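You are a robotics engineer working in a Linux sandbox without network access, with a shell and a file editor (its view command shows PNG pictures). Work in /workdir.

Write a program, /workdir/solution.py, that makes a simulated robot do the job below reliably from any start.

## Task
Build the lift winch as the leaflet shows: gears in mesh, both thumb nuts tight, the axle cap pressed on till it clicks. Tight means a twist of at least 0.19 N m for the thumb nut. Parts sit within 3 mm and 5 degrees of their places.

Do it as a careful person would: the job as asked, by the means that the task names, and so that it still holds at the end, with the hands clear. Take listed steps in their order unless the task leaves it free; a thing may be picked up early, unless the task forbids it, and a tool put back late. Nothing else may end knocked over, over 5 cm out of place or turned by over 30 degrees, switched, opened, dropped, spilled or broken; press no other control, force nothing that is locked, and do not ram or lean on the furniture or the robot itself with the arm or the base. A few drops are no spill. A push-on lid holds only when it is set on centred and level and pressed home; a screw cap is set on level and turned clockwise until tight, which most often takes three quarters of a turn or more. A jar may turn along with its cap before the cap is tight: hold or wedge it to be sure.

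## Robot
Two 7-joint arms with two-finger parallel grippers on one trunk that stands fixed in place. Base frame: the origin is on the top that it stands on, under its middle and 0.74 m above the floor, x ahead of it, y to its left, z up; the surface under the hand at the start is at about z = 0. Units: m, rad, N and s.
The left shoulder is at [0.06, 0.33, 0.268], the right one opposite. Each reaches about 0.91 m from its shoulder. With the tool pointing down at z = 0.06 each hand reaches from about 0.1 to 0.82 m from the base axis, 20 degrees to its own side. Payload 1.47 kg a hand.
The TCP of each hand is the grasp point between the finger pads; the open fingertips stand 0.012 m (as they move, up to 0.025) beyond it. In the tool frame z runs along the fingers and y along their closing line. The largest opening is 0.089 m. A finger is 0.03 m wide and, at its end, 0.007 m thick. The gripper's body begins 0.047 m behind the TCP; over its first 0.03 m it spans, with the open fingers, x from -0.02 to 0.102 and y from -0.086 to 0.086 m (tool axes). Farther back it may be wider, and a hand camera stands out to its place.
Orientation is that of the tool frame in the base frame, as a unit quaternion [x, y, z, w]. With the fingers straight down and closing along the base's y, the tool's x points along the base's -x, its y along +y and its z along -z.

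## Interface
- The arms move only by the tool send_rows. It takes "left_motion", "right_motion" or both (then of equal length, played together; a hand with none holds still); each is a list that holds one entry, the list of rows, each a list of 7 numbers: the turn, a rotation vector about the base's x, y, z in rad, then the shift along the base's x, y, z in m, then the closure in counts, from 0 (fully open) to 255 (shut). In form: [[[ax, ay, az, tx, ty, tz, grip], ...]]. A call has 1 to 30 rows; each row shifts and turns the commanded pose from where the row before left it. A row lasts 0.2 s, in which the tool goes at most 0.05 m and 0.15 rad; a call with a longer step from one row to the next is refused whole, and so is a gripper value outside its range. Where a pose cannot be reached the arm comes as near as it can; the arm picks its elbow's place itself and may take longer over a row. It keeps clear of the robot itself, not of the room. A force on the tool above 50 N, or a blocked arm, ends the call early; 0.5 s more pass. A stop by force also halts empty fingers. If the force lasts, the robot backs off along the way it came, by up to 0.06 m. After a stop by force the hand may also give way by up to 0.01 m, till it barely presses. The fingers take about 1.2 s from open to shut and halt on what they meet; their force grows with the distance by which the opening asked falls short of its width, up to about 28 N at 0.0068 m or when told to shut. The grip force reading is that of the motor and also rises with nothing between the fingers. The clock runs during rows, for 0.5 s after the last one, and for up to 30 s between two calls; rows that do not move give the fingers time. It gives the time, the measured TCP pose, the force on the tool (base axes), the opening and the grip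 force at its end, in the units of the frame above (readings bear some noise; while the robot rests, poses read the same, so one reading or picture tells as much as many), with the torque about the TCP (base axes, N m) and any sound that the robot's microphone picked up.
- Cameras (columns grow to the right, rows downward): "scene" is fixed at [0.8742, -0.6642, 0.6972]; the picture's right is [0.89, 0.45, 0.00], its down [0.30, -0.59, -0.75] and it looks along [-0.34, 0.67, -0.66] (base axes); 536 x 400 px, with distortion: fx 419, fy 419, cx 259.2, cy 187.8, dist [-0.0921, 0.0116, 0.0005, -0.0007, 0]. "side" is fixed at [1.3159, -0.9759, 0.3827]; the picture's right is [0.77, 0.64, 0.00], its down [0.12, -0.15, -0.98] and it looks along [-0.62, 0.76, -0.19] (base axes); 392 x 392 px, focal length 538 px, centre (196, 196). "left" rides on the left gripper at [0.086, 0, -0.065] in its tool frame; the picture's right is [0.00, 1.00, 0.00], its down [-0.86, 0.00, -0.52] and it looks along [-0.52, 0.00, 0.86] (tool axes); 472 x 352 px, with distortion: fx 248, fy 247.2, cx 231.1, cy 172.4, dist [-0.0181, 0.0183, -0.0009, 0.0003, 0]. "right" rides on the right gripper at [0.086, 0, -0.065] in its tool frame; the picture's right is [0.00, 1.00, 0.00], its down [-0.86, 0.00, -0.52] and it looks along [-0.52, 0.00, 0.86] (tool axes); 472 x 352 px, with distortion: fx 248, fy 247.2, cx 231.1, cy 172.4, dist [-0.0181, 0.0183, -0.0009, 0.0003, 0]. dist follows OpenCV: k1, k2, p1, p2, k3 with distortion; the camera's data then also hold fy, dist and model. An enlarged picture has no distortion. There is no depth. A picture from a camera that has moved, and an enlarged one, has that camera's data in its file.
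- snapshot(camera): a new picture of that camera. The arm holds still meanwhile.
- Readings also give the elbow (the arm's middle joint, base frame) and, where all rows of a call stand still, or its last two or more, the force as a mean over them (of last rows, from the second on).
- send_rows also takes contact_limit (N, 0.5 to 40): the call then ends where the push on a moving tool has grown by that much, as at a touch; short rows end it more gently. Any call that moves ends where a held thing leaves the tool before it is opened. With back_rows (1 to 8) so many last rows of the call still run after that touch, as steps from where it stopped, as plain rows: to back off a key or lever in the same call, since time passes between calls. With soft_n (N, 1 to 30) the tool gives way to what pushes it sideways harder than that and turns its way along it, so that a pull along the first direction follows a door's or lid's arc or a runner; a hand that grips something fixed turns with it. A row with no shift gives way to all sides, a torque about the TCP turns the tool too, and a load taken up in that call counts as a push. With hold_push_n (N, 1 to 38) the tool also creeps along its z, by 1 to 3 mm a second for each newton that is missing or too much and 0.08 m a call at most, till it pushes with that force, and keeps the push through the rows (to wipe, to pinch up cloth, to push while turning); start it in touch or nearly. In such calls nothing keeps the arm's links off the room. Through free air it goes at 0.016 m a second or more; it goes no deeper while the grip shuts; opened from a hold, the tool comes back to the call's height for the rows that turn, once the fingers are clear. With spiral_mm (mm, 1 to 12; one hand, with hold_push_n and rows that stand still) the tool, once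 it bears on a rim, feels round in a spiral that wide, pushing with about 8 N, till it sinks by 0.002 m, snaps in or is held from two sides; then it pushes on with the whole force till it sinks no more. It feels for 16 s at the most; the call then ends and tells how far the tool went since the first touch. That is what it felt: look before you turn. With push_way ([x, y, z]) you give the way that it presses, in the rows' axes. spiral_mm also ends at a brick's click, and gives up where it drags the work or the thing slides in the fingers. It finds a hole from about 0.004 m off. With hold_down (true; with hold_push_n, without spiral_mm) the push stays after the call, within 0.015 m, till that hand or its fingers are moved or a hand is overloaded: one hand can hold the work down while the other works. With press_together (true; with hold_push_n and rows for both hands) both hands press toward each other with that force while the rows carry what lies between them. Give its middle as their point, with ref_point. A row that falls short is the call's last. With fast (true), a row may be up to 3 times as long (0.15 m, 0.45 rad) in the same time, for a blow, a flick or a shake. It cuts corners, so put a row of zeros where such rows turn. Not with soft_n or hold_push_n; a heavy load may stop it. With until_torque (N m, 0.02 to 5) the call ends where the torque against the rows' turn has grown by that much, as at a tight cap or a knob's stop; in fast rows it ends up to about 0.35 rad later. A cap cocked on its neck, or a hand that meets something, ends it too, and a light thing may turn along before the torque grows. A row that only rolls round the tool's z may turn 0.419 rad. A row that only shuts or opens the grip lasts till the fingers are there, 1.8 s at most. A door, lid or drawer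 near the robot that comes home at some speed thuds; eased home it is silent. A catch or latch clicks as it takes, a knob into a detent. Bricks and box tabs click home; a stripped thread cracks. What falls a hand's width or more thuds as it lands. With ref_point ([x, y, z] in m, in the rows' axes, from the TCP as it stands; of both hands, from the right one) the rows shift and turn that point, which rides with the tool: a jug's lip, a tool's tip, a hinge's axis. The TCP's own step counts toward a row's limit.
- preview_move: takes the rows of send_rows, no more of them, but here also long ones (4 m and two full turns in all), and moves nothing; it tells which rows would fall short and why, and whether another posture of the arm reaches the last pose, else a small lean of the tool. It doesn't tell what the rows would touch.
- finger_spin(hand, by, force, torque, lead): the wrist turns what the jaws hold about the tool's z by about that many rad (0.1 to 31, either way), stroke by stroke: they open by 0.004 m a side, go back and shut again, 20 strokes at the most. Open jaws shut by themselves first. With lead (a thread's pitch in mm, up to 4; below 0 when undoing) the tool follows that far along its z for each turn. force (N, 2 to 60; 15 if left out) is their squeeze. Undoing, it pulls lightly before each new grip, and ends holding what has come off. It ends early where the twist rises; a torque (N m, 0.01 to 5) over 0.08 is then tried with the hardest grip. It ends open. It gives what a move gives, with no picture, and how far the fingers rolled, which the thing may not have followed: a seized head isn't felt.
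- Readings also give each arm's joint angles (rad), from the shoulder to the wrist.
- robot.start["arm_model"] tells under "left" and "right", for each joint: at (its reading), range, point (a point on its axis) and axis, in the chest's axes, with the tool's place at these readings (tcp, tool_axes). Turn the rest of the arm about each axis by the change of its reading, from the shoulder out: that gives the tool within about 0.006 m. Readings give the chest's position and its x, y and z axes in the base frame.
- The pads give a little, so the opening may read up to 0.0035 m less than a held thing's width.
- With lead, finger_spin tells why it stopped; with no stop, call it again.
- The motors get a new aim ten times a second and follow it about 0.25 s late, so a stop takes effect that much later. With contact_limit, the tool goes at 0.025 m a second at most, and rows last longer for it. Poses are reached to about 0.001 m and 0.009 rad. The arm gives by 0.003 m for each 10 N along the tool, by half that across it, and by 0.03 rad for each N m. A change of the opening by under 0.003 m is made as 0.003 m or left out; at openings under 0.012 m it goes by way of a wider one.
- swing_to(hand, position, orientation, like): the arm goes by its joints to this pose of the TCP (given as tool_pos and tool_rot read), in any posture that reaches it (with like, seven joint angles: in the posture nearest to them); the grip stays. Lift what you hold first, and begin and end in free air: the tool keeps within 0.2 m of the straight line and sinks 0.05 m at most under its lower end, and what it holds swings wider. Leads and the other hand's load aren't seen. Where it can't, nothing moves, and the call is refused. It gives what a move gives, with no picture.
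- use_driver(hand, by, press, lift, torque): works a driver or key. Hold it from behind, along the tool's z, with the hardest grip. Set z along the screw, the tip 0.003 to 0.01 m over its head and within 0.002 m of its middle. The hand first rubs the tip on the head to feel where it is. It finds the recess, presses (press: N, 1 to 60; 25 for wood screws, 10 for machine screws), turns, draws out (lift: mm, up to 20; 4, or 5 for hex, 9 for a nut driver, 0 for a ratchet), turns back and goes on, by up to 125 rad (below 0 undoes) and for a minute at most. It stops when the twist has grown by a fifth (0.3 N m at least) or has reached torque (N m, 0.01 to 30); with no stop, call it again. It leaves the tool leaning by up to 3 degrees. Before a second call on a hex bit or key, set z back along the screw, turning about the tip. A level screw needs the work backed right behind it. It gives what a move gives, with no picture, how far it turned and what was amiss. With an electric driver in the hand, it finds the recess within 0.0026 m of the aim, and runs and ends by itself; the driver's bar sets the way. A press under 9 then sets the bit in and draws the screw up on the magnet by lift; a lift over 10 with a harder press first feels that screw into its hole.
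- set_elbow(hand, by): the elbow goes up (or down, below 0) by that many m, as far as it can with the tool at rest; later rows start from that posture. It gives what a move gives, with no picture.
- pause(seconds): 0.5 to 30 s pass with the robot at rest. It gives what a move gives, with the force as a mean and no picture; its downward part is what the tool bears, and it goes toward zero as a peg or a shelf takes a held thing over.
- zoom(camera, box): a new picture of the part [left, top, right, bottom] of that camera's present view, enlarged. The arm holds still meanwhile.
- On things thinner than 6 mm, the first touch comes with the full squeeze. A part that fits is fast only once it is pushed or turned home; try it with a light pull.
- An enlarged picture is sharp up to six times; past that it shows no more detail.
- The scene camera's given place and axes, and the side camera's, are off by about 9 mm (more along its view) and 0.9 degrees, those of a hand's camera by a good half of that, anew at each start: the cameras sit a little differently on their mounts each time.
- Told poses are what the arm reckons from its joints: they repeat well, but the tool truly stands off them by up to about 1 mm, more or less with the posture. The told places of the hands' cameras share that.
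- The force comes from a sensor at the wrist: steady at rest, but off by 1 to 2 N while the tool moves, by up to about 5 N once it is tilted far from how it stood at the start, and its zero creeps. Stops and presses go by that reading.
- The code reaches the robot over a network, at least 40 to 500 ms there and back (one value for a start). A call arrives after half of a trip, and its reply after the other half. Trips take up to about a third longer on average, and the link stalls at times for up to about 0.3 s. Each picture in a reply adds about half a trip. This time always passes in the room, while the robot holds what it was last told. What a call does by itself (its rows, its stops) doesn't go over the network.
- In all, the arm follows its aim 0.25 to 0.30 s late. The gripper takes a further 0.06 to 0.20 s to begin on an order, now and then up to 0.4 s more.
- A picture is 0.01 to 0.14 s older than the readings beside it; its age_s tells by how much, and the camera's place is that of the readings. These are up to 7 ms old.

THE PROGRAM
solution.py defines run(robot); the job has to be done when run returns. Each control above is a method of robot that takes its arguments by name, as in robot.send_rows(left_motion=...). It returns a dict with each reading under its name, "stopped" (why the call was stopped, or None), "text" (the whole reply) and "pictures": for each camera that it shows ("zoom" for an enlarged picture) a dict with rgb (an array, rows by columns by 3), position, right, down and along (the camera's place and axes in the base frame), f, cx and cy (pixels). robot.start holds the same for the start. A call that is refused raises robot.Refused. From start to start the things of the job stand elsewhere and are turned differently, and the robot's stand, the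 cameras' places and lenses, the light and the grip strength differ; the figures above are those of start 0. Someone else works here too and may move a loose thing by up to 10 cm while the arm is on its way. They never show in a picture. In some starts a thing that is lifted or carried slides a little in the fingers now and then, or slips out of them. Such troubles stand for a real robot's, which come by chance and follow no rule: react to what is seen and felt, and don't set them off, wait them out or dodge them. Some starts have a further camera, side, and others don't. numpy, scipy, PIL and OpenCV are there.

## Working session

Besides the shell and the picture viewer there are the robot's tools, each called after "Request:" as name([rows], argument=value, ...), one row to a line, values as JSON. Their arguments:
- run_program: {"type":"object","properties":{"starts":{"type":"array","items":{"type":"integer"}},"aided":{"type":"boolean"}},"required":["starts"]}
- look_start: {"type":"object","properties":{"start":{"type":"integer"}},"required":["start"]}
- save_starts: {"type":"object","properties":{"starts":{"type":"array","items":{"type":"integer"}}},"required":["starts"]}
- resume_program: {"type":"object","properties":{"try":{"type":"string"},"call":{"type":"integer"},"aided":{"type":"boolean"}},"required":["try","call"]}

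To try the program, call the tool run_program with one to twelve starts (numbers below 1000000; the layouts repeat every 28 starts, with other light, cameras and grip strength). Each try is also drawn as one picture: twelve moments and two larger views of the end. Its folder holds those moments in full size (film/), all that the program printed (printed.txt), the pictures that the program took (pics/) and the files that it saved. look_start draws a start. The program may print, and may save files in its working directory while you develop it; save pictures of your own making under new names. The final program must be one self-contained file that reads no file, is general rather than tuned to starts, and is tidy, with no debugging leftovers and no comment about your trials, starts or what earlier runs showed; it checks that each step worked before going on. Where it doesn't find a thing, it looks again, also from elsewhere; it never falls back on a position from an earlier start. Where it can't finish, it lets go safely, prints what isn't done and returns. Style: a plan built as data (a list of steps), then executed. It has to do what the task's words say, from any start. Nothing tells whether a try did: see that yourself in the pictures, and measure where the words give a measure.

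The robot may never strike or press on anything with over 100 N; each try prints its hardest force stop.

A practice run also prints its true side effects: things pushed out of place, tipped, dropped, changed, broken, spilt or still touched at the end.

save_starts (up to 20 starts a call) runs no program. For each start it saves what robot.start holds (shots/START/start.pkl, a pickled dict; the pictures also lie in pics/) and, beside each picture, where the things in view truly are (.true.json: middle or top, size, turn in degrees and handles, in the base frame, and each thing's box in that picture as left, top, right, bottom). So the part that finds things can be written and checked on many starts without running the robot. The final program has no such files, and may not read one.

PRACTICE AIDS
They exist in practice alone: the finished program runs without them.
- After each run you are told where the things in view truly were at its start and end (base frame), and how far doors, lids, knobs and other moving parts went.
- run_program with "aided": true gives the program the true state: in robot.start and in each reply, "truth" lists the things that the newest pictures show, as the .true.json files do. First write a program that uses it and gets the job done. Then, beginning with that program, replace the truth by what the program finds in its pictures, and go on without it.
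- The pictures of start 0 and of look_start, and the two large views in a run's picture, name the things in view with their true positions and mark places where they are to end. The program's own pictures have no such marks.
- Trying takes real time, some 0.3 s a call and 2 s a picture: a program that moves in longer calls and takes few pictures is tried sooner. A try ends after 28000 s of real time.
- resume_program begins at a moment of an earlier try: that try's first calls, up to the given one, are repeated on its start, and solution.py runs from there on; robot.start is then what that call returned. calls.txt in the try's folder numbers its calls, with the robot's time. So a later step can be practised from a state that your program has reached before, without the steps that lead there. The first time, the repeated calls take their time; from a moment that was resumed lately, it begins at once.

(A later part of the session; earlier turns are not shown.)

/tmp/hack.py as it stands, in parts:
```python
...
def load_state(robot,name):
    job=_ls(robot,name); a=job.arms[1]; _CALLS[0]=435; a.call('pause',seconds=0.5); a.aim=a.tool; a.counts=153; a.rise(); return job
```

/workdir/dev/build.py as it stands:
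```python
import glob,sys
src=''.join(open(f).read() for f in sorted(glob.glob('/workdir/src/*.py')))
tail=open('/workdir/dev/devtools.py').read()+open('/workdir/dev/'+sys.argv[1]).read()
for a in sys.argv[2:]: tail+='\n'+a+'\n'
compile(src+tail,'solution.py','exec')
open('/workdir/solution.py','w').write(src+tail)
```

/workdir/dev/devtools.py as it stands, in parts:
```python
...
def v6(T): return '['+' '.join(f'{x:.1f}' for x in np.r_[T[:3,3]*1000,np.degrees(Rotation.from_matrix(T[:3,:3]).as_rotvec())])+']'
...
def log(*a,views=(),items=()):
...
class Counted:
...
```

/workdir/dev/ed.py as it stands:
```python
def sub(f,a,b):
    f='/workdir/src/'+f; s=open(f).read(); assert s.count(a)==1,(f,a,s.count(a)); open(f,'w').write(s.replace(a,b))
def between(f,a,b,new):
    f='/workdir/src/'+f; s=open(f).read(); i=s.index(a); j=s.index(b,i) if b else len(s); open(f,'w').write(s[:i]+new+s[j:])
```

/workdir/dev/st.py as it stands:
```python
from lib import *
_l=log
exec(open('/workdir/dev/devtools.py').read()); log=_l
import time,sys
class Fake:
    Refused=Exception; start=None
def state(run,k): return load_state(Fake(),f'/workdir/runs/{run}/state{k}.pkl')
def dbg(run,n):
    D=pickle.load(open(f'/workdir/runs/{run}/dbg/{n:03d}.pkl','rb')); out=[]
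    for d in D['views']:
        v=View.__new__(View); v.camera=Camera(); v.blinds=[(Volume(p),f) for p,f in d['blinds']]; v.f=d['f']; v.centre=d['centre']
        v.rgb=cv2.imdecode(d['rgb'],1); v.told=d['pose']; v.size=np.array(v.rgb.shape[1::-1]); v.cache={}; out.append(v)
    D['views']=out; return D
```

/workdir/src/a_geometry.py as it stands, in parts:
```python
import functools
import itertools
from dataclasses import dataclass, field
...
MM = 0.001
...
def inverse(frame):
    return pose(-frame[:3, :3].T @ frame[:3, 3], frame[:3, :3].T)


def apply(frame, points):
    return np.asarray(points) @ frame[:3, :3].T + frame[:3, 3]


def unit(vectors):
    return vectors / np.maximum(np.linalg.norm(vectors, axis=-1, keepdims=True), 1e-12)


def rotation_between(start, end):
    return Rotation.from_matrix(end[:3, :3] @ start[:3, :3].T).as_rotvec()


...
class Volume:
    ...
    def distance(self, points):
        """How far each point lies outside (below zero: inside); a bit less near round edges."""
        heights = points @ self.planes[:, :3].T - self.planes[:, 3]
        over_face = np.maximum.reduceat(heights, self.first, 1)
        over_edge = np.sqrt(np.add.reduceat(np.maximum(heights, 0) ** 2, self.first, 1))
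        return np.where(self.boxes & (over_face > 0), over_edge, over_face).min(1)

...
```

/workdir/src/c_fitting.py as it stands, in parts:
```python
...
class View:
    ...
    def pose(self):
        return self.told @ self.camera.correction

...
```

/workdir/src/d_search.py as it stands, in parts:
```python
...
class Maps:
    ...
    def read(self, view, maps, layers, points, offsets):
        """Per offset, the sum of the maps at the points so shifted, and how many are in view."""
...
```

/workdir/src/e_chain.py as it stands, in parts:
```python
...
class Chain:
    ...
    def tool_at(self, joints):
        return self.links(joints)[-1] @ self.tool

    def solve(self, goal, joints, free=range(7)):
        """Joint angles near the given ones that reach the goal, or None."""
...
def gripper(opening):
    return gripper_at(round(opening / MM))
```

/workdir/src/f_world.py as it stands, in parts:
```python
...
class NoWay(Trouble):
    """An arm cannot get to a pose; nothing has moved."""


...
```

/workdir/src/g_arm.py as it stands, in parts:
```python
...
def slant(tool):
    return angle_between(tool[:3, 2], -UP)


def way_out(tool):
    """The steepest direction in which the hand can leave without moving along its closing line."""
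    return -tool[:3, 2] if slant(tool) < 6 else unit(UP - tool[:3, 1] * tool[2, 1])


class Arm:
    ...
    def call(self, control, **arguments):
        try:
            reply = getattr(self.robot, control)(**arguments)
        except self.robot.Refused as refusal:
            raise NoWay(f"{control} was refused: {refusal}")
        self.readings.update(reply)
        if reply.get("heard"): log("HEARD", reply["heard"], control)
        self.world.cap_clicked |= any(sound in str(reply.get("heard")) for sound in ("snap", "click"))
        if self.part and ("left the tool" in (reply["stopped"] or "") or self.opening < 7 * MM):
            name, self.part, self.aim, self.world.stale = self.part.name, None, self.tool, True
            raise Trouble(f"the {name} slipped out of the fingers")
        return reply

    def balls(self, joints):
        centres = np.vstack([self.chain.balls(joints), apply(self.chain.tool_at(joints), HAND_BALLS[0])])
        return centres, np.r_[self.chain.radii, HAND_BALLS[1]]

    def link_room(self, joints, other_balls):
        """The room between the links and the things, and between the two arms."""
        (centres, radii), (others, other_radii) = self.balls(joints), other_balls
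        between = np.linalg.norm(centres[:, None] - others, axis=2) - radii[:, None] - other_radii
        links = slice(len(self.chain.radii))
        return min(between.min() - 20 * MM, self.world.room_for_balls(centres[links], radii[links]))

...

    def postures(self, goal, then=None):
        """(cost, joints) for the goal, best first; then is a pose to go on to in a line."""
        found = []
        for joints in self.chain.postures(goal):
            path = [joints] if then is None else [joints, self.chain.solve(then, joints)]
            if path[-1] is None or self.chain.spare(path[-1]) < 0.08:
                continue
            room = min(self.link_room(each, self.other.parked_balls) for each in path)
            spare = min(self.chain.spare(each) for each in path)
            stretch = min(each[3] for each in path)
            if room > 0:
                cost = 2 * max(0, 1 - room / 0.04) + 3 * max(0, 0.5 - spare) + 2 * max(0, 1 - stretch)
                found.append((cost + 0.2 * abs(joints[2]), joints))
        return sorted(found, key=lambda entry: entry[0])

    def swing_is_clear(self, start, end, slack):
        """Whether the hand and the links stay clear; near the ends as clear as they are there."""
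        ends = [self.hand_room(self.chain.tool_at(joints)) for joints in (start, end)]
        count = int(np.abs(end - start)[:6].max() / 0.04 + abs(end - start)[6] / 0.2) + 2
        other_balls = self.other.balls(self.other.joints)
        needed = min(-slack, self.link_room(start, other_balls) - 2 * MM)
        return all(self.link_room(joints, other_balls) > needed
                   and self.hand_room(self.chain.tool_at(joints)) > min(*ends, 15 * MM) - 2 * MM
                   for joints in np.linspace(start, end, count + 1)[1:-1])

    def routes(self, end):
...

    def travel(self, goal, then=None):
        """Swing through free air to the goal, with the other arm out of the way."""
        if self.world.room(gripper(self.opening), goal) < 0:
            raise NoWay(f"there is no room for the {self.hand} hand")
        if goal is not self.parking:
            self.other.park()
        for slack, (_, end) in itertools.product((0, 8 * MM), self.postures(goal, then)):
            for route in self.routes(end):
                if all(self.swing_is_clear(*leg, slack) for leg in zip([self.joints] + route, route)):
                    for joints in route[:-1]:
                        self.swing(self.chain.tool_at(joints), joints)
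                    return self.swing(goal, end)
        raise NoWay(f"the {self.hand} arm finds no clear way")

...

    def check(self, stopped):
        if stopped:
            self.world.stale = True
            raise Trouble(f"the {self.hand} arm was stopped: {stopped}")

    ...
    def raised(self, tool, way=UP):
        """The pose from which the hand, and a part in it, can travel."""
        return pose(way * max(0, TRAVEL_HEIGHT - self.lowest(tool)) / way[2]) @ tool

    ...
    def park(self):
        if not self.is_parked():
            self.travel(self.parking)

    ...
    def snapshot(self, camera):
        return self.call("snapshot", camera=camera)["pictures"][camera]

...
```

View /workdir/runs/030_start6/film.png

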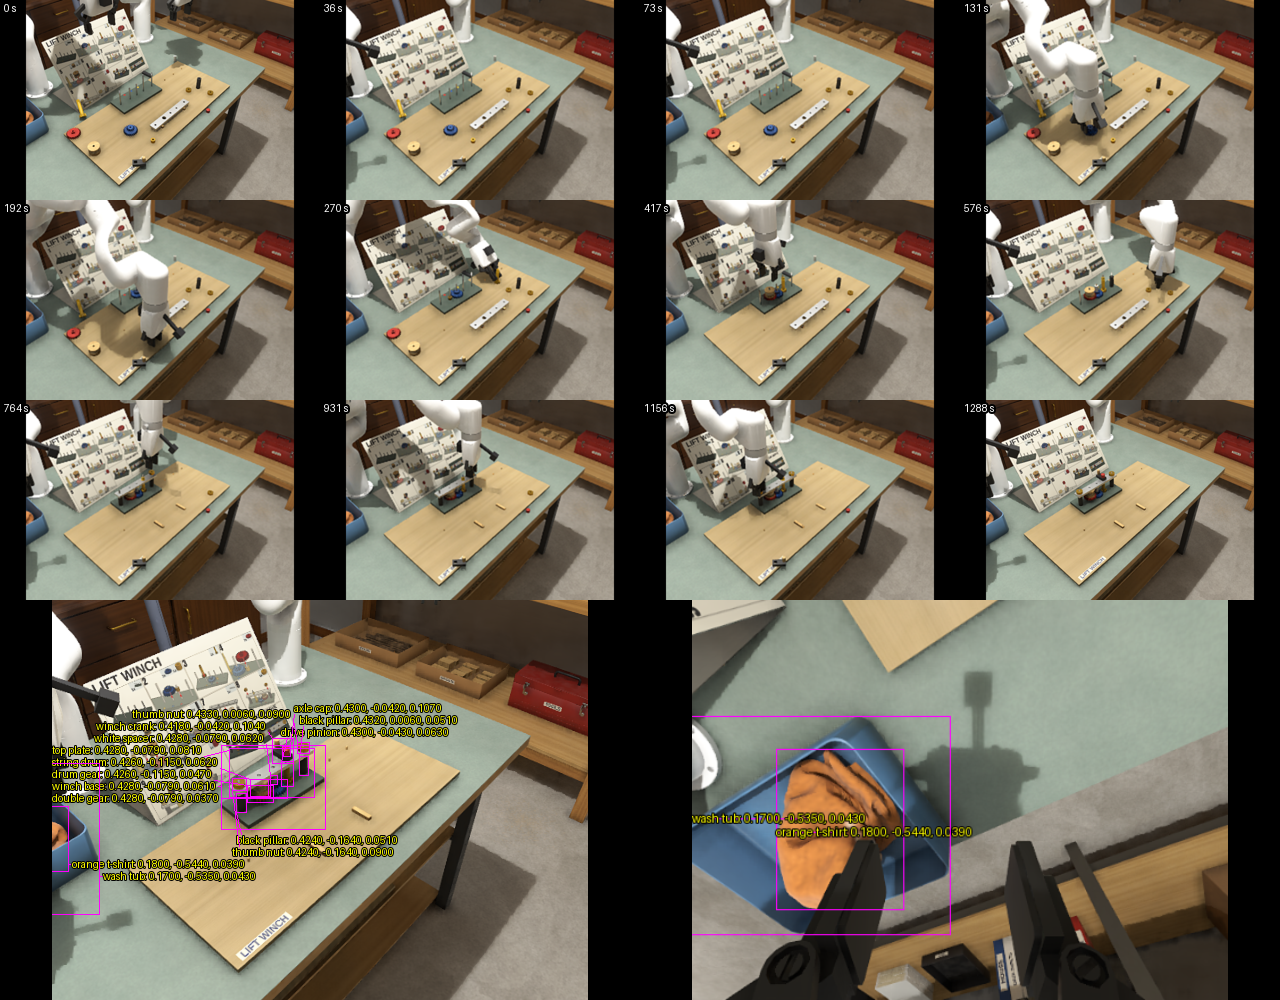

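```bash
cd /workdir; grep -h "spun" runs/02[2-6]_*/log.txt runs/018*/log.txt | cut -c1-200; grep -l "leant" -r runs/*/log.txt runs/*/printed.txt runs/*/calls.txt; cd dev; export OMP_NUM_THREADS=1 OPENBLAS_NUM_THREADS=1; cat > t_lean.py <<'E'
exec(open('/workdir/dev/st.py').read())
j=state('030_start5',16); w=j.world; a=j.arms[0]
print(v6(w.leaflet.frame))
for q in ([0.41,-0.17,0.13,2.6,0.01,0.66,0.46],[0.3,-0.16,0.24,2.59,0.04,0.66,0.39],[-0.07,-0.17,0.63,2.58,0.11,0.66,0.28],[-0.11,-0.18,0.66,2.58,0.14,0.66,0.7]):
    c,r=a.chain.balls(np.array(q)),a.chain.radii
    print((w.leaflet.shape.bulk.distance(apply(inverse(w.leaflet.frame),c))-r)*1000)
print(a.chain.limits)
j=state('030_start10',99); w=j.world; a=j.arms[1]; print(a.joints,v6(a.tool))
E
python t_lean.py; sed -n 216,226p ../runs/030_start10/calls.txt
```

```text
694s c436 spun None 75.39 19.9 [0.1 0.  0.1] [-0.3 1.0 -2.4 -1.0 0.3 -119.8]
815s c487 spun the twist at the wrist rose to the torque asked for 71.37 17.66 [ 0.1 -0.3 -0.9] [0.7 0.1 1.6 -0.2 -0.5 104.2]
1030s c582 spun None 74.66 19.9 [-0.2  0.6 -0.4] [0.1 -0.2 -1.7 -0.8 0.5 -120.1]
1095s c584 spun None 71.06 15.36 [ 0.   0.9 -0.1] [0.7 -0.8 1.9 -0.6 -0.3 -105.5]
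1153s c614 spun the twist at the wrist rose to the torque asked for 72.75 2.478 [ 0.5 -0.1 -0.2] [0.7 -0.8 0.2 -0.0 0.3 -1.4]
697s c443 spun None 0.003563 16.58 [ 0.2  0.  -0.2] [ 0.43  0.77  0.64  1.4  -0.48  1.14 -2.61] [0.7 -1.2 -5.0 -0.6 0.2 49.7] 2, 0.147, 1.312, -1.552] | right_elbow: [0.0399, -0.274, 0.56] | chest pos
758s c445 spun None 0.001035 15.88 [ 0.2 -0.3 -0.2] [ 0.35  0.81  0.75  1.42 -0.57  1.14 -2.75] [1.1 -0.5 -1.1 -0.0 -0.1 60.6] , 0.147, 1.312, -1.55] | right_elbow: [0.0401, -0.275, 0.5601] | chest po
795s c447 spun the twist at the wrist rose to the torque asked for 0.0001435 5.603 [ 0.  -0.3 -0.2] [ 0.52  0.73  0.49  1.42 -0.36  1.09 -1.35] [0.5 -0.3 -0.3 -0.3 -0.2 -26.0]  | chest position: [-0.0
908s c485 spun None 0.002767 20.25 [ 0.   0.  -0.6] [-0.2   0.44  0.92  2.02 -0.44  0.89 -3.06] [0.1 -0.1 -2.7 0.2 -0.7 -99.1] , 0.145, 1.312, -1.55] | right_elbow: [0.0401, -0.275, 0.5601] | chest po
971s c487 spun None 0.0002674 15.71 [ 0.1  0.3 -0.4] [-0.12  0.41  0.84  2.02 -0.41  0.87 -3.07] [-0.2 0.9 0.1 -0.6 0.3 -99.3] , 0.145, 1.312, -1.55] | right_elbow: [0.0401, -0.275, 0.5601] | chest po
998s c489 spun the twist at the wrist rose to the torque asked for -6.872e-05 2.112 [ 0.   0.3 -0.4] [ 0.1   0.34  0.6   2.02 -0.25  0.85 -1.58] [-0.1 0.3 -0.4 -0.3 -0.1 168.7]  | chest position: [-0.
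526s c310 spun 0]] | fingers rolled: 3.002 | strokes: 3 {'stopped': None, 'fingers rolled': 3.002}
542s c312 spun 0]] | fingers rolled: 3.002 | strokes: 2 {'stopped': None, 'fingers rolled': 3.002}
564s c314 spun 0]] | fingers rolled: 3.002 | strokes: 3 {'stopped': None, 'fingers rolled': 3.002}
588s c316 spun 0]] | fingers rolled: 3.002 | strokes: 3 {'stopped': None, 'fingers rolled': 3.002}
610s c318 spun 0]] | fingers rolled: 3.002 | strokes: 3 {'stopped': None, 'fingers rolled': 3.002}
626s c320 spun 0]] | fingers rolled: 3.002 | strokes: 2 {'stopped': None, 'fingers rolled': 3.002}
650s c322 spun 0]] | fingers rolled: 3.002 | strokes: 3 {'stopped': None, 'fingers rolled': 3.002}
667s c324 spun 0]] | fingers rolled: 3.002 | strokes: 2 {'stopped': None, 'fingers rolled': 3.002}
690s c326 spun 0]] | fingers rolled: 3.002 | strokes: 3 {'stopped': None, 'fingers rolled': 3.002}
711s c328 spun 0]] | fingers rolled: 3.002 | strokes: 3 {'stopped': None, 'fingers rolled': 3.002}
734s c330 spun 0]] | fingers rolled: 3.002 | strokes: 3 {'stopped': None, 'fingers rolled': 3.002}
756s c332 spun 0]] | fingers rolled: 3.002 | strokes: 3 {'stopped': None, 'fingers rolled': 3.002}
780s c334 spun 0]] | fingers rolled: 2.409 | strokes: 3 | stopped: the twist at the wrist rose to the torque asked for {'stopped': 'the twist at the wrist rose to the torque asked for', 'fingers rolle
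runs/030_start5/log.txt
[294.2 -25.7 -0.0 0.0 0.0 -9.2]
[ 24.51  59.73 111.46 154.57 214.44 300.45 282.76 271.98 256.6  222.36 195.28 184.73 183.29 167.05 199.44 234.08]
[ 15.98  52.59 106.01 151.92 212.36 298.21 280.37 269.48 255.32 221.67 195.32 185.3  184.21 168.66 201.01 235.85]
[ -4.17  35.08  93.17 145.18 206.69 291.66 273.64 262.7  249.02 215.92 189.59 179.86 179.66 164.71 198.15 232.55]
[ -5.01  33.99  92.24 144.53 206.06 291.28 273.09 261.98 248.89 216.03 190.13 180.92 181.39 167.56 201.34 235.75]
[[-3.05  3.05]
 [-2.02  2.06]
 [-3.05  3.05]
 [-0.05  3.16]
 [-3.05  3.05]
 [-1.66  3.11]
 [-3.05  3.05]]
[ 0.09 -0.18  0.02  2.45  0.03  0.88  1.59] [443.3 282.2 159.1 131.2 122.4 -1.4]
216 368.1 s swing_to
217 372.7 s send_rows
218 373.1 s zoom
219 375.3 s send_rows
220 376.5 s send_rows
221 378.0 s send_rows
222 379.9 s send_rows
223 381.9 s send_rows
224 382.2 s zoom
225 383.3 s zoom
226 384.3 s zoom
```

```bash
cd /workdir/dev; export OMP_NUM_THREADS=1 OPENBLAS_NUM_THREADS=1; cat > t_ref.py <<'E'
exec(open('/workdir/dev/st.py').read())
def P(v): return pose(np.array(v[:3])*MM,Rotation.from_rotvec(np.radians(v[3:])).as_matrix())
j=state('030_start10',99); w=j.world; a=j.arms[1]; D=dbg('030_start10',36)
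a.hold=D['arms'][1][2]; a.part=[p for p in w.parts if p.name=='white spacer'][0]; a.part.frame=None
print(v6(a.hold),a.joints)
for v in ([572.4,125.5,40.8,59.3,-102.8,37.8],[503.1,102.9,40.8,30.0,-112.0,19.1]):
    T=P(v); G=a.raised(T,way_out(T)); print(v6(G),G[:3,2],G[:3,0])
    for c,q in a.postures(G,T):
        for r in a.routes(q):
            ok=all(a.swing_is_clear(*leg,0) for leg in zip([a.joints]+r,r))
            if ok: break
        path=np.array([a.chain.tool_at(x)[:3,3] for x in np.linspace(a.joints,r[0],20)])
        off=np.linalg.norm(np.cross(path-path[0],unit(path[-1]-path[0])),axis=1).max()
        print(round(c,2),q,ok,len(r),r[0],'off',round(off,3),'sink',round(min(path[0,2],path[-1,2])-path[:,2].min(),3))
E
python t_ref.py
```

```text
[9.4 0.0 22.0 -0.1 -90.0 0.1] [ 0.09 -0.18  0.02  2.45  0.03  0.88  1.59]
[572.4 125.5 159.1 59.3 -102.8 37.8] [-0.45 -0.78 -0.42] [-0.21 -0.37  0.91]
0.0 [ 0.01  0.76  0.    1.42  0.92  1.7  -2.34] True 1 [ 0.01  0.76  0.    1.42  0.92  1.7  -2.34] off 0.01 sink 0.009
0.09 [-0.3   0.81  0.45  1.44  0.67  1.55 -2.22] True 1 [-0.3   0.81  0.45  1.44  0.67  1.55 -2.22] off 0.029 sink 0.026
0.11 [ 0.3   0.82 -0.45  1.39  1.15  1.88 -2.43] True 1 [ 0.3   0.82 -0.45  1.39  1.15  1.88 -2.43] off 0.01 sink 0.009
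0.18 [-0.59  0.98  0.9   1.47  0.34  1.41 -2.03] True 3 [ 0.09 -0.26  0.02  2.34  0.03  1.07  1.6 ] off 0.001 sink 0.0
0.49 [ 0.56  0.98 -0.9   1.38  1.44  2.11 -2.49] True 1 [ 0.56  0.98 -0.9   1.38  1.44  2.11 -2.49] off 0.023 sink 0.022
[503.1 102.9 159.1 30.0 -112.0 19.1] [-0.78 -0.45 -0.42] [-0.37 -0.21  0.91]
0.09 [-0.12  0.93  0.45  1.21  0.42  1.89 -2.34] True 1 [-0.12  0.93  0.45  1.21  0.42  1.89 -2.34] off 0.019 sink 0.018
0.14 [ 0.15  0.88  0.    1.18  0.67  2.01 -2.49] True 1 [ 0.15  0.88  0.    1.18  0.67  2.01 -2.49] off 0.014 sink 0.004
0.18 [-0.36  1.09  0.9   1.23  0.13  1.82 -2.13] True 2 [-0.37  1.02  0.94  1.18  0.18  1.91 -2.07] off 0.066 sink 0.022
0.61 [ 0.41  0.94 -0.45  1.15  0.92  2.16 -2.62] True 1 [ 0.41  0.94 -0.45  1.15  0.92  2.16 -2.62] off 0.021 sink 0.003
1.56 [ 0.61  1.09 -0.9   1.12  1.2   2.35 -2.73] True 1 [ 0.61  1.09 -0.9   1.12  1.2   2.35 -2.73] off 0.035 sink 0.013
```

```bash
cd /workdir; cat > dev/x_ref.py <<'E'
def run(robot):
    raw=robot; robot=Counted(robot)
    job=load_state(robot,'/workdir/runs/030_start10/state99.pkl'); _JOB[0]=job
    a=job.arms[1]
    def P(v): return pose(np.array(v[:3])*MM,Rotation.from_rotvec(np.radians(v[3:])).as_matrix())
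    G=P([572.4,125.5,159.1,59.3,-102.8,37.8]); home,hq=a.tool,a.joints
    def sw(tag,G,q=None):
        try:
            kw={} if q is None else dict(like=list(map(float,q)))
            r=raw.swing_to(hand='left',position=G[:3,3].tolist(),orientation=Rotation.from_matrix(G[:3,:3]).as_quat().tolist(),**kw)
            job.readings.update(r); print(tag,'ok',r['stopped'],a.joints,None if q is None else np.array(q)); return True
        except raw.Refused as e: print(tag,'refused',e,None if q is None else np.array(q)); return False
    r=raw.preview_move(left_motion=[[[*rotation_between(a.tool,G).tolist(),*(G-a.tool)[:3,3].tolist(),255]]]); print(r['text'][:600])
    for c,q in a.postures(G):
        if sw('direct',G,q): sw('back',home,hq)
    if sw('nolike',G): sw('back',home,hq)
    q=a.postures(G)[0][1]
    for s in (.2,.4,.6,.8,.9,1):
        x=hq+(q-hq)*s; sw(f'part {s}',a.chain.tool_at(x),x)
    raw.snapshot(camera='scene')
E
python dev/build.py x_ref.py
```

```text
(no output)
```

Request:
resume_program(try="030_start10", call=223)

```text
start 10: the program ran to its end; ended at 402 s after 15 calls; force stops 0; side effects: lw spacer is still touched; picture: runs/031_start10/film.png
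truly, at the start (base frame, m): winch base middle [0.465, -0.07, 0.061], turned 90.0 degrees; double gear middle [0.388, -0.244, 0.023], turned -104.0 degrees; drive pinion middle [0.563, -0.268, 0.049], turned -92.0 degrees; brass collar middle [0.38, -0.331, 0.018], turned -1.0 degrees; drum gear middle [0.466, -0.326, 0.021], turned -65.0 degrees; string drum middle [0.554, -0.384, 0.026], turned 155.0 degrees; white spacer middle [0.442, 0.275, 0.007], turned -5.0 degrees; black pillar middle [0.383, 0.114, 0.038], turned -169.0 degrees; black pillar middle [0.47, 0.173, 0.038], turned -175.0 degrees; top plate middle [0.6, -0.07, 0.025], turned 90.0 degrees; winch crank middle [0.631, -0.341, 0.029], turned 142.0 degrees; thumb nut middle [0.67, 0.055, 0.018], turned 36.0 degrees; thumb nut middle [0.354, 0.206, 0.006], turned -61.0 degrees; axle cap middle [0.697, -0.015, 0.007], turned 13.0 degrees; winch leaflet middle [0.223, -0.074, 0.133], turned 87.0 degrees; winch project board middle [0.525, -0.07, 0.011], turned 90.0 degrees
truly, at the end (base frame, m): winch base middle [0.465, -0.07, 0.061], turned 90.0 degrees; double gear middle [0.465, -0.07, 0.037], turned 124.0 degrees; drive pinion middle [0.465, -0.106, 0.063], turned -10.0 degrees; brass collar middle [0.466, -0.033, 0.032], turned 85.0 degrees; drum gear middle [0.465, -0.033, 0.047], turned 14.0 degrees; string drum middle [0.466, -0.033, 0.062], turned -79.0 degrees; white spacer middle [0.563, 0.11, 0.146], turned 171.0 degrees; black pillar middle [0.383, 0.114, 0.038], turned -169.0 degrees; black pillar middle [0.47, 0.173, 0.038], turned -175.0 degrees; top plate middle [0.6, -0.07, 0.025], turned 90.0 degrees; winch crank middle [0.631, -0.341, 0.029], turned 142.0 degrees; thumb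 nut middle [0.67, 0.055, 0.018], turned 36.0 degrees; thumb nut middle [0.354, 0.206, 0.006], turned -61.0 degrees; axle cap middle [0.697, -0.015, 0.007], turned 13.0 degrees; winch project board middle [0.525, -0.07, 0.011], turned 90.0 degrees; orange t-shirt middle [0.18, -0.544, 0.039], its own corners (two of the hem, then the upper outer ends) [[0.185, -0.463, 0.006], [0.203, -0.539, 0.005], [0.082, -0.56, 0.005], [0.253, -0.483, 0.007]], the middle of its top edge [0.128, -0.636, 0.006], 17% lying open
left hand would fall short: row 1 (row 1: joint 7 at its end (1 is at the shoulder); short by 0.052 m and 0.698 rad; another posture of the arm reaches the last pose)
direct refused it found no way there; nothing moved [ 0.01  0.76  0.    1.42  0.92  1.7  -2.34]
direct refused it found no way there; nothing moved [ 0.3   0.82 -0.45  1.39  1.15  1.88 -2.43]
direct refused it found no way there; nothing moved [-0.3   0.81  0.45  1.44  0.67  1.55 -2.22]
direct refused it found no way there; nothing moved [ 0.56  0.98 -0.9   1.38  1.44  2.11 -2.49]
direct refused it found no way there; nothing moved [-0.59  0.98  0.9   1.47  0.34  1.41 -2.02]
nolike ok None [-0.81  1.56  1.54  1.46 -0.42  1.44 -1.54] None
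back refused it found no way there; nothing moved [ 0.09 -0.18  0.02  2.45  0.03  0.88  1.59]
part 0.2 refused it found no way there; nothing moved [0.07 0.01 0.02 2.24 0.21 1.04 0.81]
part 0.4 ok None [0.05 0.2  0.02 2.03 0.38 1.21 0.02] [0.06 0.2  0.01 2.04 0.39 1.21 0.02]
part 0.6 ok None [ 0.03  0.39  0.02  1.83  0.56  1.37 -0.77] [ 0.04  0.38  0.01  1.83  0.56  1.37 -0.77]
part 0.8 ok None [ 0.03  0.57 -0.01  1.62  0.74  1.54 -1.55] [ 0.02  0.57  0.    1.62  0.74  1.53 -1.55]
part 0.9 ok None [ 0.02  0.67  0.    1.52  0.83  1.61 -1.95] [ 0.01  0.67  0.    1.52  0.83  1.62 -1.95]
part 1 ok None [-0.02  0.76  0.04  1.42  0.9   1.68 -2.33] [ 0.01  0.76  0.    1.42  0.92  1.7  -2.34]
```

```bash
cd /workdir/dev; export OMP_NUM_THREADS=1 OPENBLAS_NUM_THREADS=1; cat > t_ref.py <<'E'
exec(open('/workdir/dev/st.py').read())
j=state('030_start10',99); w=j.world; a=j.arms[1]
H=np.array([0.09,-0.18,0.02,2.45,0.03,0.88,1.59]); G=np.array([0.01,0.76,0.,1.42,0.92,1.7,-2.34]); W=np.array([-0.81,1.56,1.54,1.46,-0.42,1.44,-1.54])
for tag,p,q in (('direct NO',H,G),('H->W ok / back NO',H,W),('W->.2 NO',W,H+(G-H)*.2),('W->.4 ok',W,H+(G-H)*.4),('.4->.6 ok',H+(G-H)*.4,H+(G-H)*.6)):
    T=[a.chain.tool_at(x) for x in np.linspace(p,q,11)]
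    print(tag); print(' z',np.array([t[2,3] for t in T])*1000); print(' slant',np.array([slant(t) for t in T])); print(' cam z',np.array([apply(t,(.1,0,-.065))[2] for t in T])*1000)
    print(' link',np.array([a.link_room(x,a.other.balls(a.other.joints)) for x in np.linspace(p,q,11)])*1000)
    print(' xy',np.array([t[:2,3] for t in T]).T*1000)
print(a.other.joints)
E
python t_ref.py; cat ../runs/031_start10/calls.txt | tail -15
```

```text
direct NO
 z [157.21 154.87 152.55 150.59 149.22 148.67 149.05 150.45 152.86 156.22 160.41]
 slant [ 1.22  7.09 13.19 19.45 25.82 32.28 38.82 45.41 52.02 58.63 65.23]
 cam z [220.27 207.91 193.02 180.64 175.52 180.76 196.71 220.56 246.78 268.33 278.45]
 link [218.   218.   218.   218.   218.   218.   218.   218.   206.02 191.69 177.  ]
 xy [[442.45 453.16 464.35 476.14 488.59 501.68 515.33 529.33 543.45 557.36 570.67]
 [284.04 271.82 257.22 240.73 222.92 204.38 185.75 167.66 150.72 135.51 122.54]]
H->W ok / back NO
 z [157.21 122.35  87.39  57.2   36.47  28.81  35.9   56.94  88.49 124.85 158.76]
 slant [ 1.22  8.02 14.93 20.98 26.37 31.45 36.67 42.42 49.02 56.59 65.12]
 cam z [220.27 183.8  134.44  84.97  50.65  43.3   66.85 115.94 177.8  236.36 276.83]
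 link [218.    80.08  75.6   72.01  69.42  67.91  67.54  68.32  70.23  73.2  171.61]
 xy [[442.45 445.46 444.03 439.57 435.06 434.51 442.04 460.6  490.85 530.48 574.08]
 [284.04 265.55 240.49 209.42 173.85 136.82 103.14  79.09  71.54  86.55 127.87]]
W->.2 NO
 z [158.76 125.29  90.92  61.2   40.54  31.81  36.11  52.84  79.98 114.44 152.55]
 slant [65.12 58.56 52.84 47.84 43.32 38.92 34.28 29.13 23.41 17.53 13.19]
 cam z [276.83 238.82 187.94 133.62  86.4   55.8   48.02  64.21  99.97 146.49 193.02]
 link [171.61  73.26  70.32  68.39  67.55  67.83  69.21  71.64  75.03  79.31 218.  ]
 xy [[574.08 532.65 495.23 466.25 447.86 439.93 440.49 446.44 454.3  461.   464.35]
 [127.87  89.64  74.25  78.28  96.7  123.99 155.04 185.87 213.85 237.73 257.22]]
W->.4 ok
 z [158.76 125.69  93.34  65.76  46.17  36.78  38.72  52.1   76.13 109.23 149.22]
 slant [65.12 60.54 56.69 53.35 50.19 46.87 43.09 38.72 33.89 29.18 25.82]
 cam z [276.83 240.85 197.29 151.99 111.32  81.41  67.1   71.04  92.99 129.74 175.52]
 link [171.61  73.32  70.41  68.47  67.58  67.76  69.01  71.27  74.48  78.55 218.  ]
 xy [[574.08 534.83 499.74 472.43 454.76 446.96 447.82 455.15 466.21 478.19 488.59]
 [127.87  92.83  77.39  78.31  91.36 112.09 136.48 161.33 184.52 205.06 222.92]]
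.4->.6 ok
 z [149.22 149.04 148.9  148.78 148.71 148.67 148.67 148.7  148.78 148.9  149.05]
 slant [25.82 27.1  28.39 29.69 30.98 32.28 33.59 34.89 36.2  37.51 38.82]
 cam z [175.52 175.69 176.29 177.33 178.83 180.76 183.14 185.94 189.16 192.75 196.71]
 link [218. 218. 218. 218. 218. 218. 218. 218. 218. 218. 218.]
 xy [[488.59 491.16 493.75 496.37 499.02 501.68 504.37 507.08 509.81 512.56 515.33]
 [222.92 219.25 215.56 211.84 208.12 204.38 200.64 196.91 193.17 189.45 185.75]]
[ 0.74 -0.56 -0.88  2.13 -0.42  1.4  -1.03]
217 372.7 s send_rows
218 373.1 s zoom
219 375.3 s send_rows
220 376.5 s send_rows
221 378.0 s send_rows
222 379.9 s send_rows
223 381.9 s send_rows
224 382.3 s preview_move
225 389.5 s swing_to
226 394.3 s swing_to
227 396.4 s swing_to
228 398.4 s swing_to
229 399.9 s swing_to
230 401.4 s swing_to
231 401.8 s snapshot
```

```bash
cd /workdir; python - <<'E'
s=open('dev/x_ref.py').read()
i=s.index("    r=raw.preview_move")
s=s[:i]+'''    q=a.postures(G)[0][1]
    for s in (.1,.2,0,.4,0,.6,0,.8,0,.9,0,.5,1,0,.2,.5,0):
        x=hq+(q-hq)*s; t=job.readings['time']
        if sw(f'part {s}',a.chain.tool_at(x),x): print('   took',round(job.readings['time']-t,1))
'''
open('dev/x_ref.py','w').write(s)
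E
python dev/build.py x_ref.py
```

```text
(no output)
```

Request:
resume_program(try="030_start10", call=223)

```text
start 10: the program ran to its end; ended at 426 s after 17 calls; force stops 0; side effects: lw spacer is still touched; picture: runs/032_start10/film.png
truly, at the start (base frame, m): winch base middle [0.465, -0.07, 0.061], turned 90.0 degrees; double gear middle [0.388, -0.244, 0.023], turned -104.0 degrees; drive pinion middle [0.563, -0.268, 0.049], turned -92.0 degrees; brass collar middle [0.38, -0.331, 0.018], turned -1.0 degrees; drum gear middle [0.466, -0.326, 0.021], turned -65.0 degrees; string drum middle [0.554, -0.384, 0.026], turned 155.0 degrees; white spacer middle [0.442, 0.275, 0.007], turned -5.0 degrees; black pillar middle [0.383, 0.114, 0.038], turned -169.0 degrees; black pillar middle [0.47, 0.173, 0.038], turned -175.0 degrees; top plate middle [0.6, -0.07, 0.025], turned 90.0 degrees; winch crank middle [0.631, -0.341, 0.029], turned 142.0 degrees; thumb nut middle [0.67, 0.055, 0.018], turned 36.0 degrees; thumb nut middle [0.354, 0.206, 0.006], turned -61.0 degrees; axle cap middle [0.697, -0.015, 0.007], turned 13.0 degrees; winch leaflet middle [0.223, -0.074, 0.133], turned 87.0 degrees; winch project board middle [0.525, -0.07, 0.011], turned 90.0 degrees
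truly, at the end (base frame, m): winch base middle [0.465, -0.07, 0.061], turned 90.0 degrees; double gear middle [0.465, -0.07, 0.037], turned 124.0 degrees; drive pinion middle [0.465, -0.106, 0.063], turned -10.0 degrees; drum gear middle [0.465, -0.033, 0.047], turned 14.0 degrees; string drum middle [0.466, -0.033, 0.062], turned -79.0 degrees; white spacer middle [0.442, 0.276, 0.137], turned -4.0 degrees; black pillar middle [0.383, 0.114, 0.038], turned -169.0 degrees; black pillar middle [0.47, 0.173, 0.038], turned -175.0 degrees; top plate middle [0.6, -0.07, 0.025], turned 90.0 degrees; winch crank middle [0.631, -0.341, 0.029], turned 142.0 degrees; thumb nut middle [0.67, 0.055, 0.018], turned 36.0 degrees; thumb nut middle [0.354, 0.206, 0.006], turned -61.0 degrees; axle cap middle [0.697, -0.015, 0.007], turned 13.0 degrees; orange t-shirt middle [0.18, -0.544, 0.039], its own corners (two of the hem, then the upper outer ends) [[0.185, -0.463, 0.006], [0.203, -0.539, 0.005], [0.082, -0.56, 0.005], [0.253, -0.483, 0.007]], the middle of its top edge [0.128, -0.636, 0.006], 17% lying open; wash tub middle [0.17, -0.535, 0.043], turned 90.0 degrees; winch project board middle [0.525, -0.07, 0.011], turned 90.0 degrees
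part 0.1 ok None [ 0.12 -0.09 -0.02  2.35  0.12  0.96  1.2 ] [ 0.08 -0.09  0.02  2.35  0.12  0.96  1.2 ]
   took 1.5
part 0.2 ok None [ 0.12  0.01 -0.03  2.24  0.21  1.04  0.81] [0.07 0.01 0.02 2.24 0.21 1.04 0.81]
   took 1.6
part 0 ok None [ 0.09 -0.18  0.02  2.45  0.03  0.88  1.6 ] [ 0.09 -0.18  0.02  2.45  0.03  0.88  1.59]
   took 2.0
part 0.4 ok None [0.04 0.2  0.03 2.04 0.39 1.21 0.02] [0.06 0.2  0.01 2.04 0.39 1.21 0.02]
   took 2.8
part 0 ok None [ 0.07 -0.18  0.04  2.45  0.03  0.88  1.59] [ 0.09 -0.18  0.02  2.45  0.03  0.88  1.59]
   took 2.9
part 0.6 ok None [ 0.05  0.39 -0.01  1.83  0.57  1.37 -0.77] [ 0.04  0.38  0.01  1.83  0.56  1.37 -0.77]
   took 3.8
part 0 ok None [ 0.03 -0.18  0.08  2.45  0.04  0.88  1.58] [ 0.09 -0.18  0.02  2.45  0.03  0.88  1.59]
   took 3.9
part 0.8 ok None [ 0.02  0.57  0.01  1.63  0.74  1.53 -1.56] [ 0.02  0.57  0.    1.62  0.74  1.53 -1.55]
   took 5.0
part 0 ok None [ 0.01 -0.18  0.1   2.44  0.05  0.89  1.57] [ 0.09 -0.18  0.02  2.45  0.03  0.88  1.59]
   took 5.0
part 0.9 refused it found no way there; nothing moved [ 0.01  0.67  0.    1.52  0.83  1.62 -1.95]
part 0 ok None [ 0.01 -0.18  0.1   2.44  0.05  0.89  1.57] [ 0.09 -0.18  0.02  2.45  0.03  0.88  1.59]
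   took 1.5
part 0.5 ok None [ 0.03  0.29  0.03  1.93  0.47  1.29 -0.37] [ 0.05  0.29  0.01  1.93  0.47  1.29 -0.37]
   took 3.3
part 1 ok None [-0.02  0.76  0.04  1.42  0.9   1.68 -2.33] [ 0.01  0.76  0.    1.42  0.92  1.7  -2.34]
   took 3.4
part 0 refused it found no way there; nothing moved [ 0.09 -0.18  0.02  2.45  0.03  0.88  1.59]
part 0.2 refused it found no way there; nothing moved [0.07 0.01 0.02 2.24 0.21 1.04 0.81]
part 0.5 ok None [ 0.05  0.29  0.01  1.94  0.48  1.29 -0.38] [ 0.05  0.29  0.01  1.93  0.47  1.29 -0.37]
   took 4.2
part 0 ok None [ 0.06 -0.18  0.06  2.45  0.04  0.88  1.59] [ 0.09 -0.18  0.02  2.45  0.03  0.88  1.59]
   took 3.3
```

```bash
cd /workdir/dev; export OMP_NUM_THREADS=1 OPENBLAS_NUM_THREADS=1; python - <<'E'
from ed import *
between('g_arm.py','    def postures(self, goal, then=None):','    def swing_is_clear','''    def postures(self, goal, then=None, swivel=0):
        """(cost, joints) for the goal, best first; then is a pose to go on to in a line."""
        found = []
        for joints in self.chain.postures(goal):
            path = [joints] if then is None else [joints, self.chain.solve(then, joints)]
            if path[-1] is None or self.chain.spare(path[-1]) < 0.08:
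                continue
            room = min(self.link_room(each, self.other.parked_balls) for each in path)
            spare = min(self.chain.spare(each) for each in path)
            stretch = min(each[3] for each in path)
            if room > 0:
                cost = 2 * max(0, 1 - room / 0.04) + 3 * max(0, 0.5 - spare) + 2 * max(0, 1 - stretch)
                found.append((cost + 0.2 * abs(joints[2] - swivel), joints))
        return sorted(found, key=lambda entry: entry[0])

''')
between('g_arm.py','    def travel(self, goal, then=None):','    def check(self','''    def travel(self, goal, then=None, swivel=0):
        """Swing through free air to the goal, with the other arm out of the way."""
        if self.world.room(gripper(self.opening), goal) < 0:
            raise NoWay(f"there is no room for the {self.hand} hand")
        if goal is not self.parking:
            self.other.park()
        for slack, (_, end) in itertools.product((0, 8 * MM), self.postures(goal, then, swivel)):
            for route in self.routes(end):
                legs = list(zip([self.joints] + route, route))
                if all(self.swing_is_clear(*leg, slack) for leg in legs):
                    with contextlib.suppress(NoWay):
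                        return self.swing_along(legs, goal)
                    break
        raise NoWay(f"the {self.hand} arm finds no clear way")

    def swing_along(self, legs, goal):
        """Swing in stretches so short that the robot takes the very way that was checked."""
        stops = [joints for start, end in legs
                 for joints in np.linspace(start, end, int(np.abs(end - start).max() / 2.4) + 2)[1:]]
        for joints in stops[:-1]:
            self.swing(self.chain.tool_at(joints), joints)
        self.swing(goal, stops[-1])

    def swing(self, goal, joints):
        stopped = self.call("swing_to", hand=self.hand, position=goal[:3, 3].tolist(), like=joints.tolist(),
                            orientation=Rotation.from_matrix(goal[:3, :3]).as_quat().tolist())["stopped"]
        self.aim, self.idle_force = self.tool if stopped else goal, self.force
        self.check(stopped)

''')
sub('a_geometry.py','import functools\n','import contextlib\nimport functools\n')
sub('f_world.py','"""An arm cannot get to a pose; nothing has moved."""','"""An arm cannot get to a pose."""')
sub('g_arm.py','''        if reply.get("heard"): log("HEARD", reply["heard"], control)
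''','''        if reply.get("heard"): log("HEARD", reply["heard"], control)
        if "lean" in reply.get("text", "") or "hit" in reply.get("text", "").replace("white", ""): log("LEANT", control, self.joints, [x for x in reply["text"].split(chr(10)) if "lean" in x or "hit" in x])
''')
sub('g_arm.py','''            raise NoWay(f"{control} was refused: {refusal}")''','''            log("REFUSED", control, refusal, self.joints, arguments.get("like"))
            raise NoWay(f"{control} was refused: {refusal}")''')
E
cd ..; dev/lg 030_start6 200 | awk '/===== 12/{p=1} /===== 13/{p=0} p' | cut -c1-170;  for s in 0 5; do dev/lg 030_start$s 200 | awk '/===== 12/{p=1} /===== 13/{p=0} p' | grep -E "touch|lowered|reached|gauged"| cut -c1-170; done
```

```text
607s c348 ===== 12 fit: top plate (front stud, yellow, blue, red, back stud)
613s c352 candidates [(0, np.float32(0.74)), (0, np.float32(0.74)), (0, np.float32(0.74))]
613s c352 inspected top plate right 0.7442 [599.8 -70.0 20.8 0 0 89.9] [599.8 -70.5 20.5 -0.1 -0.2 90.0] #60
613s c352 plan top plate right 0.375 0.03 [0 0 26.1 0 180.0 0] [599.8 -70.0 46.9 -127.1 127.4 0] [427.7 -78.7 77.1 -0.1 0.1 -92.8]
624s c356 last look 0.6531 [0.3 0.7 0 0 0 0] #61
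630s c359 gripped top plate 0.03 0.03 [0.2 -0.1 -1.0 0.4 -0.2 0] [0.  0.3 0.4]
639s c364 in hand 0.5583 [-0.7 0 0 0 0.4 0.2] 0.5621 [-0.7 0 0 0 0.4 0.2] #62
639s c365 base 0.6013 [0 0.5 -0.4 0 0 -0.4] #63
644s c368 touch [0 0 0 0 0 0] [-0.4 -0.3 10.6 0 -0.5 -0.1] 75.59 [ 0.1  0.  -1. ]
645s c369 lowered 0 6 [-0.3 0.1 74.5 0 -0.5 -0.1] [-0.1  0.1 -1.1]
646s c370 lowered 0 9 [-0.3 0.4 74.0 0 -0.5 -0.1] [-0.1  0.3 -1.1]
648s c371 lowered 0 12 [-0.2 0.6 72.9 0 -0.5 -0.1] [-0.8 -0.1  1. ]
648s c371 reached False [-0.2 0.6 72.9 0 -0.5 -0.1]
651s c374 base 0.586 [0.4 -0.1 -0.1 0 0 0] #64
651s c375 gauged top plate 0.7278 [-0.6 0.5 73.0 0 0 -0.2] #65
656s c379 candidates [(1, np.float32(0.69)), (1, np.float32(0.69)), (1, np.float32(0.69))]
656s c379 inspected top plate right 0.6891 [428.8 -78.1 84.2 0 0 -93.3] [428.6 -78.6 84.6 -0.1 0.1 -93.3] #66
656s c379 TROUBLE the top plate has not gone home
672s c383 candidates [(0, np.float32(0.71)), (0, np.float32(0.71)), (0, np.float32(0.71))]
672s c383 inspected top plate right 0.709 [428.3 -78.0 84.8 0 0 -93.2] [428.8 -78.1 84.2 0 0 -93.3] #67
672s c383 plan top plate right 0.375 0.03 [0 0 26.1 0 180.0 0] [428.3 -78.0 111.0 130.8 123.6 0] [428.1 -79.1 76.6 -0.1 0.1 -93.1]
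688s c387 last look 0.7394 [0.3 0.6 0 0 0 0] #68
693s c390 gripped top plate 0.03 0.03 [-0.2 -0.2 0 -0.1 0.2 0.1] [-2.6  0.3  1.1]
698s c395 in hand 0.5833 [0 0.3 0.1 0 -0.1 0] 0.5893 [0 0.3 0.2 0 -0.1 0] #69
698s c396 base 0.5981 [0 0.3 -0.1 0 0 0] #70
703s c399 touch [0 0 0 0 0 0] [0 0.3 10.5 -0.1 -0.3 0] 75.51 [-0.1  0.3 -1.3]
704s c400 lowered 0 6 [-0.7 0.5 75.0 -0.1 -0.3 0] [-0.4 -0.5  0.9]
706s c401 lowered 0 9 [-0.2 0.5 69.0 -0.1 -0.5 0.1] [-0.4 -0.1  0.9]
707s c402 lowered 0 12 [-0.3 0.3 68.6 0.2 0 0.1] [-0.2  0.2 -0.1]
707s c402 reached False [-0.3 0.3 68.6 0.2 0 0.1]
710s c405 base 0.6067 [0 0 -0.1 0 0 0] #71
710s c406 gauged top plate 0.7467 [-0.2 0.1 64.8 0 0 0.1] #72
715s c410 candidates [(0, np.float32(0.72)), (0, np.float32(0.71)), (0, np.float32(0.72))]
715s c410 inspected top plate right 0.7157 [428.0 -78.9 76.5 0 0 -93.0] [428.5 -78.9 76.2 -0.1 0.1 -93.0] #73
502s c334 touch [0 0 0 0 0 0] [0.3 -0.1 10.1 0 -0.1 0] 75.09 [ 0.4  0.3 -1.4]
503s c335 lowered 0 6 [0 -0.4 73.5 0 -0.2 0] [ 0.4  0.3 -1.2]
504s c336 lowered 0 9 [-0.1 -0.7 72.6 0 -0.1 0] [ 0.6  0.2 -0.2]
506s c337 lowered 0 12 [0 -0.6 72.4 0 0.1 0] [ 0.   0.2 -0.1]
506s c337 reached False [0 -0.6 72.4 0 0.1 0]
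508s c341 gauged top plate 0.7402 [-0.3 0.4 64.9 0 0 0] #57
450s c317 touch [0 0 0 0 0 0] [-0.3 0.3 10.8 -0.1 0.3 0.2] 75.78 [ 0.   0.1 -0.8]
452s c318 lowered 0 6 [-0.4 0.2 65.0 -0.1 0.2 -0.2] [-0.3  0.2  0.8]
452s c318 reached True [-0.4 0.2 65.0 -0.1 0.2 -0.2]
454s c322 gauged top plate 0.8183 [-0.5 -0.2 64.8 0 0 -0.2] #58
```

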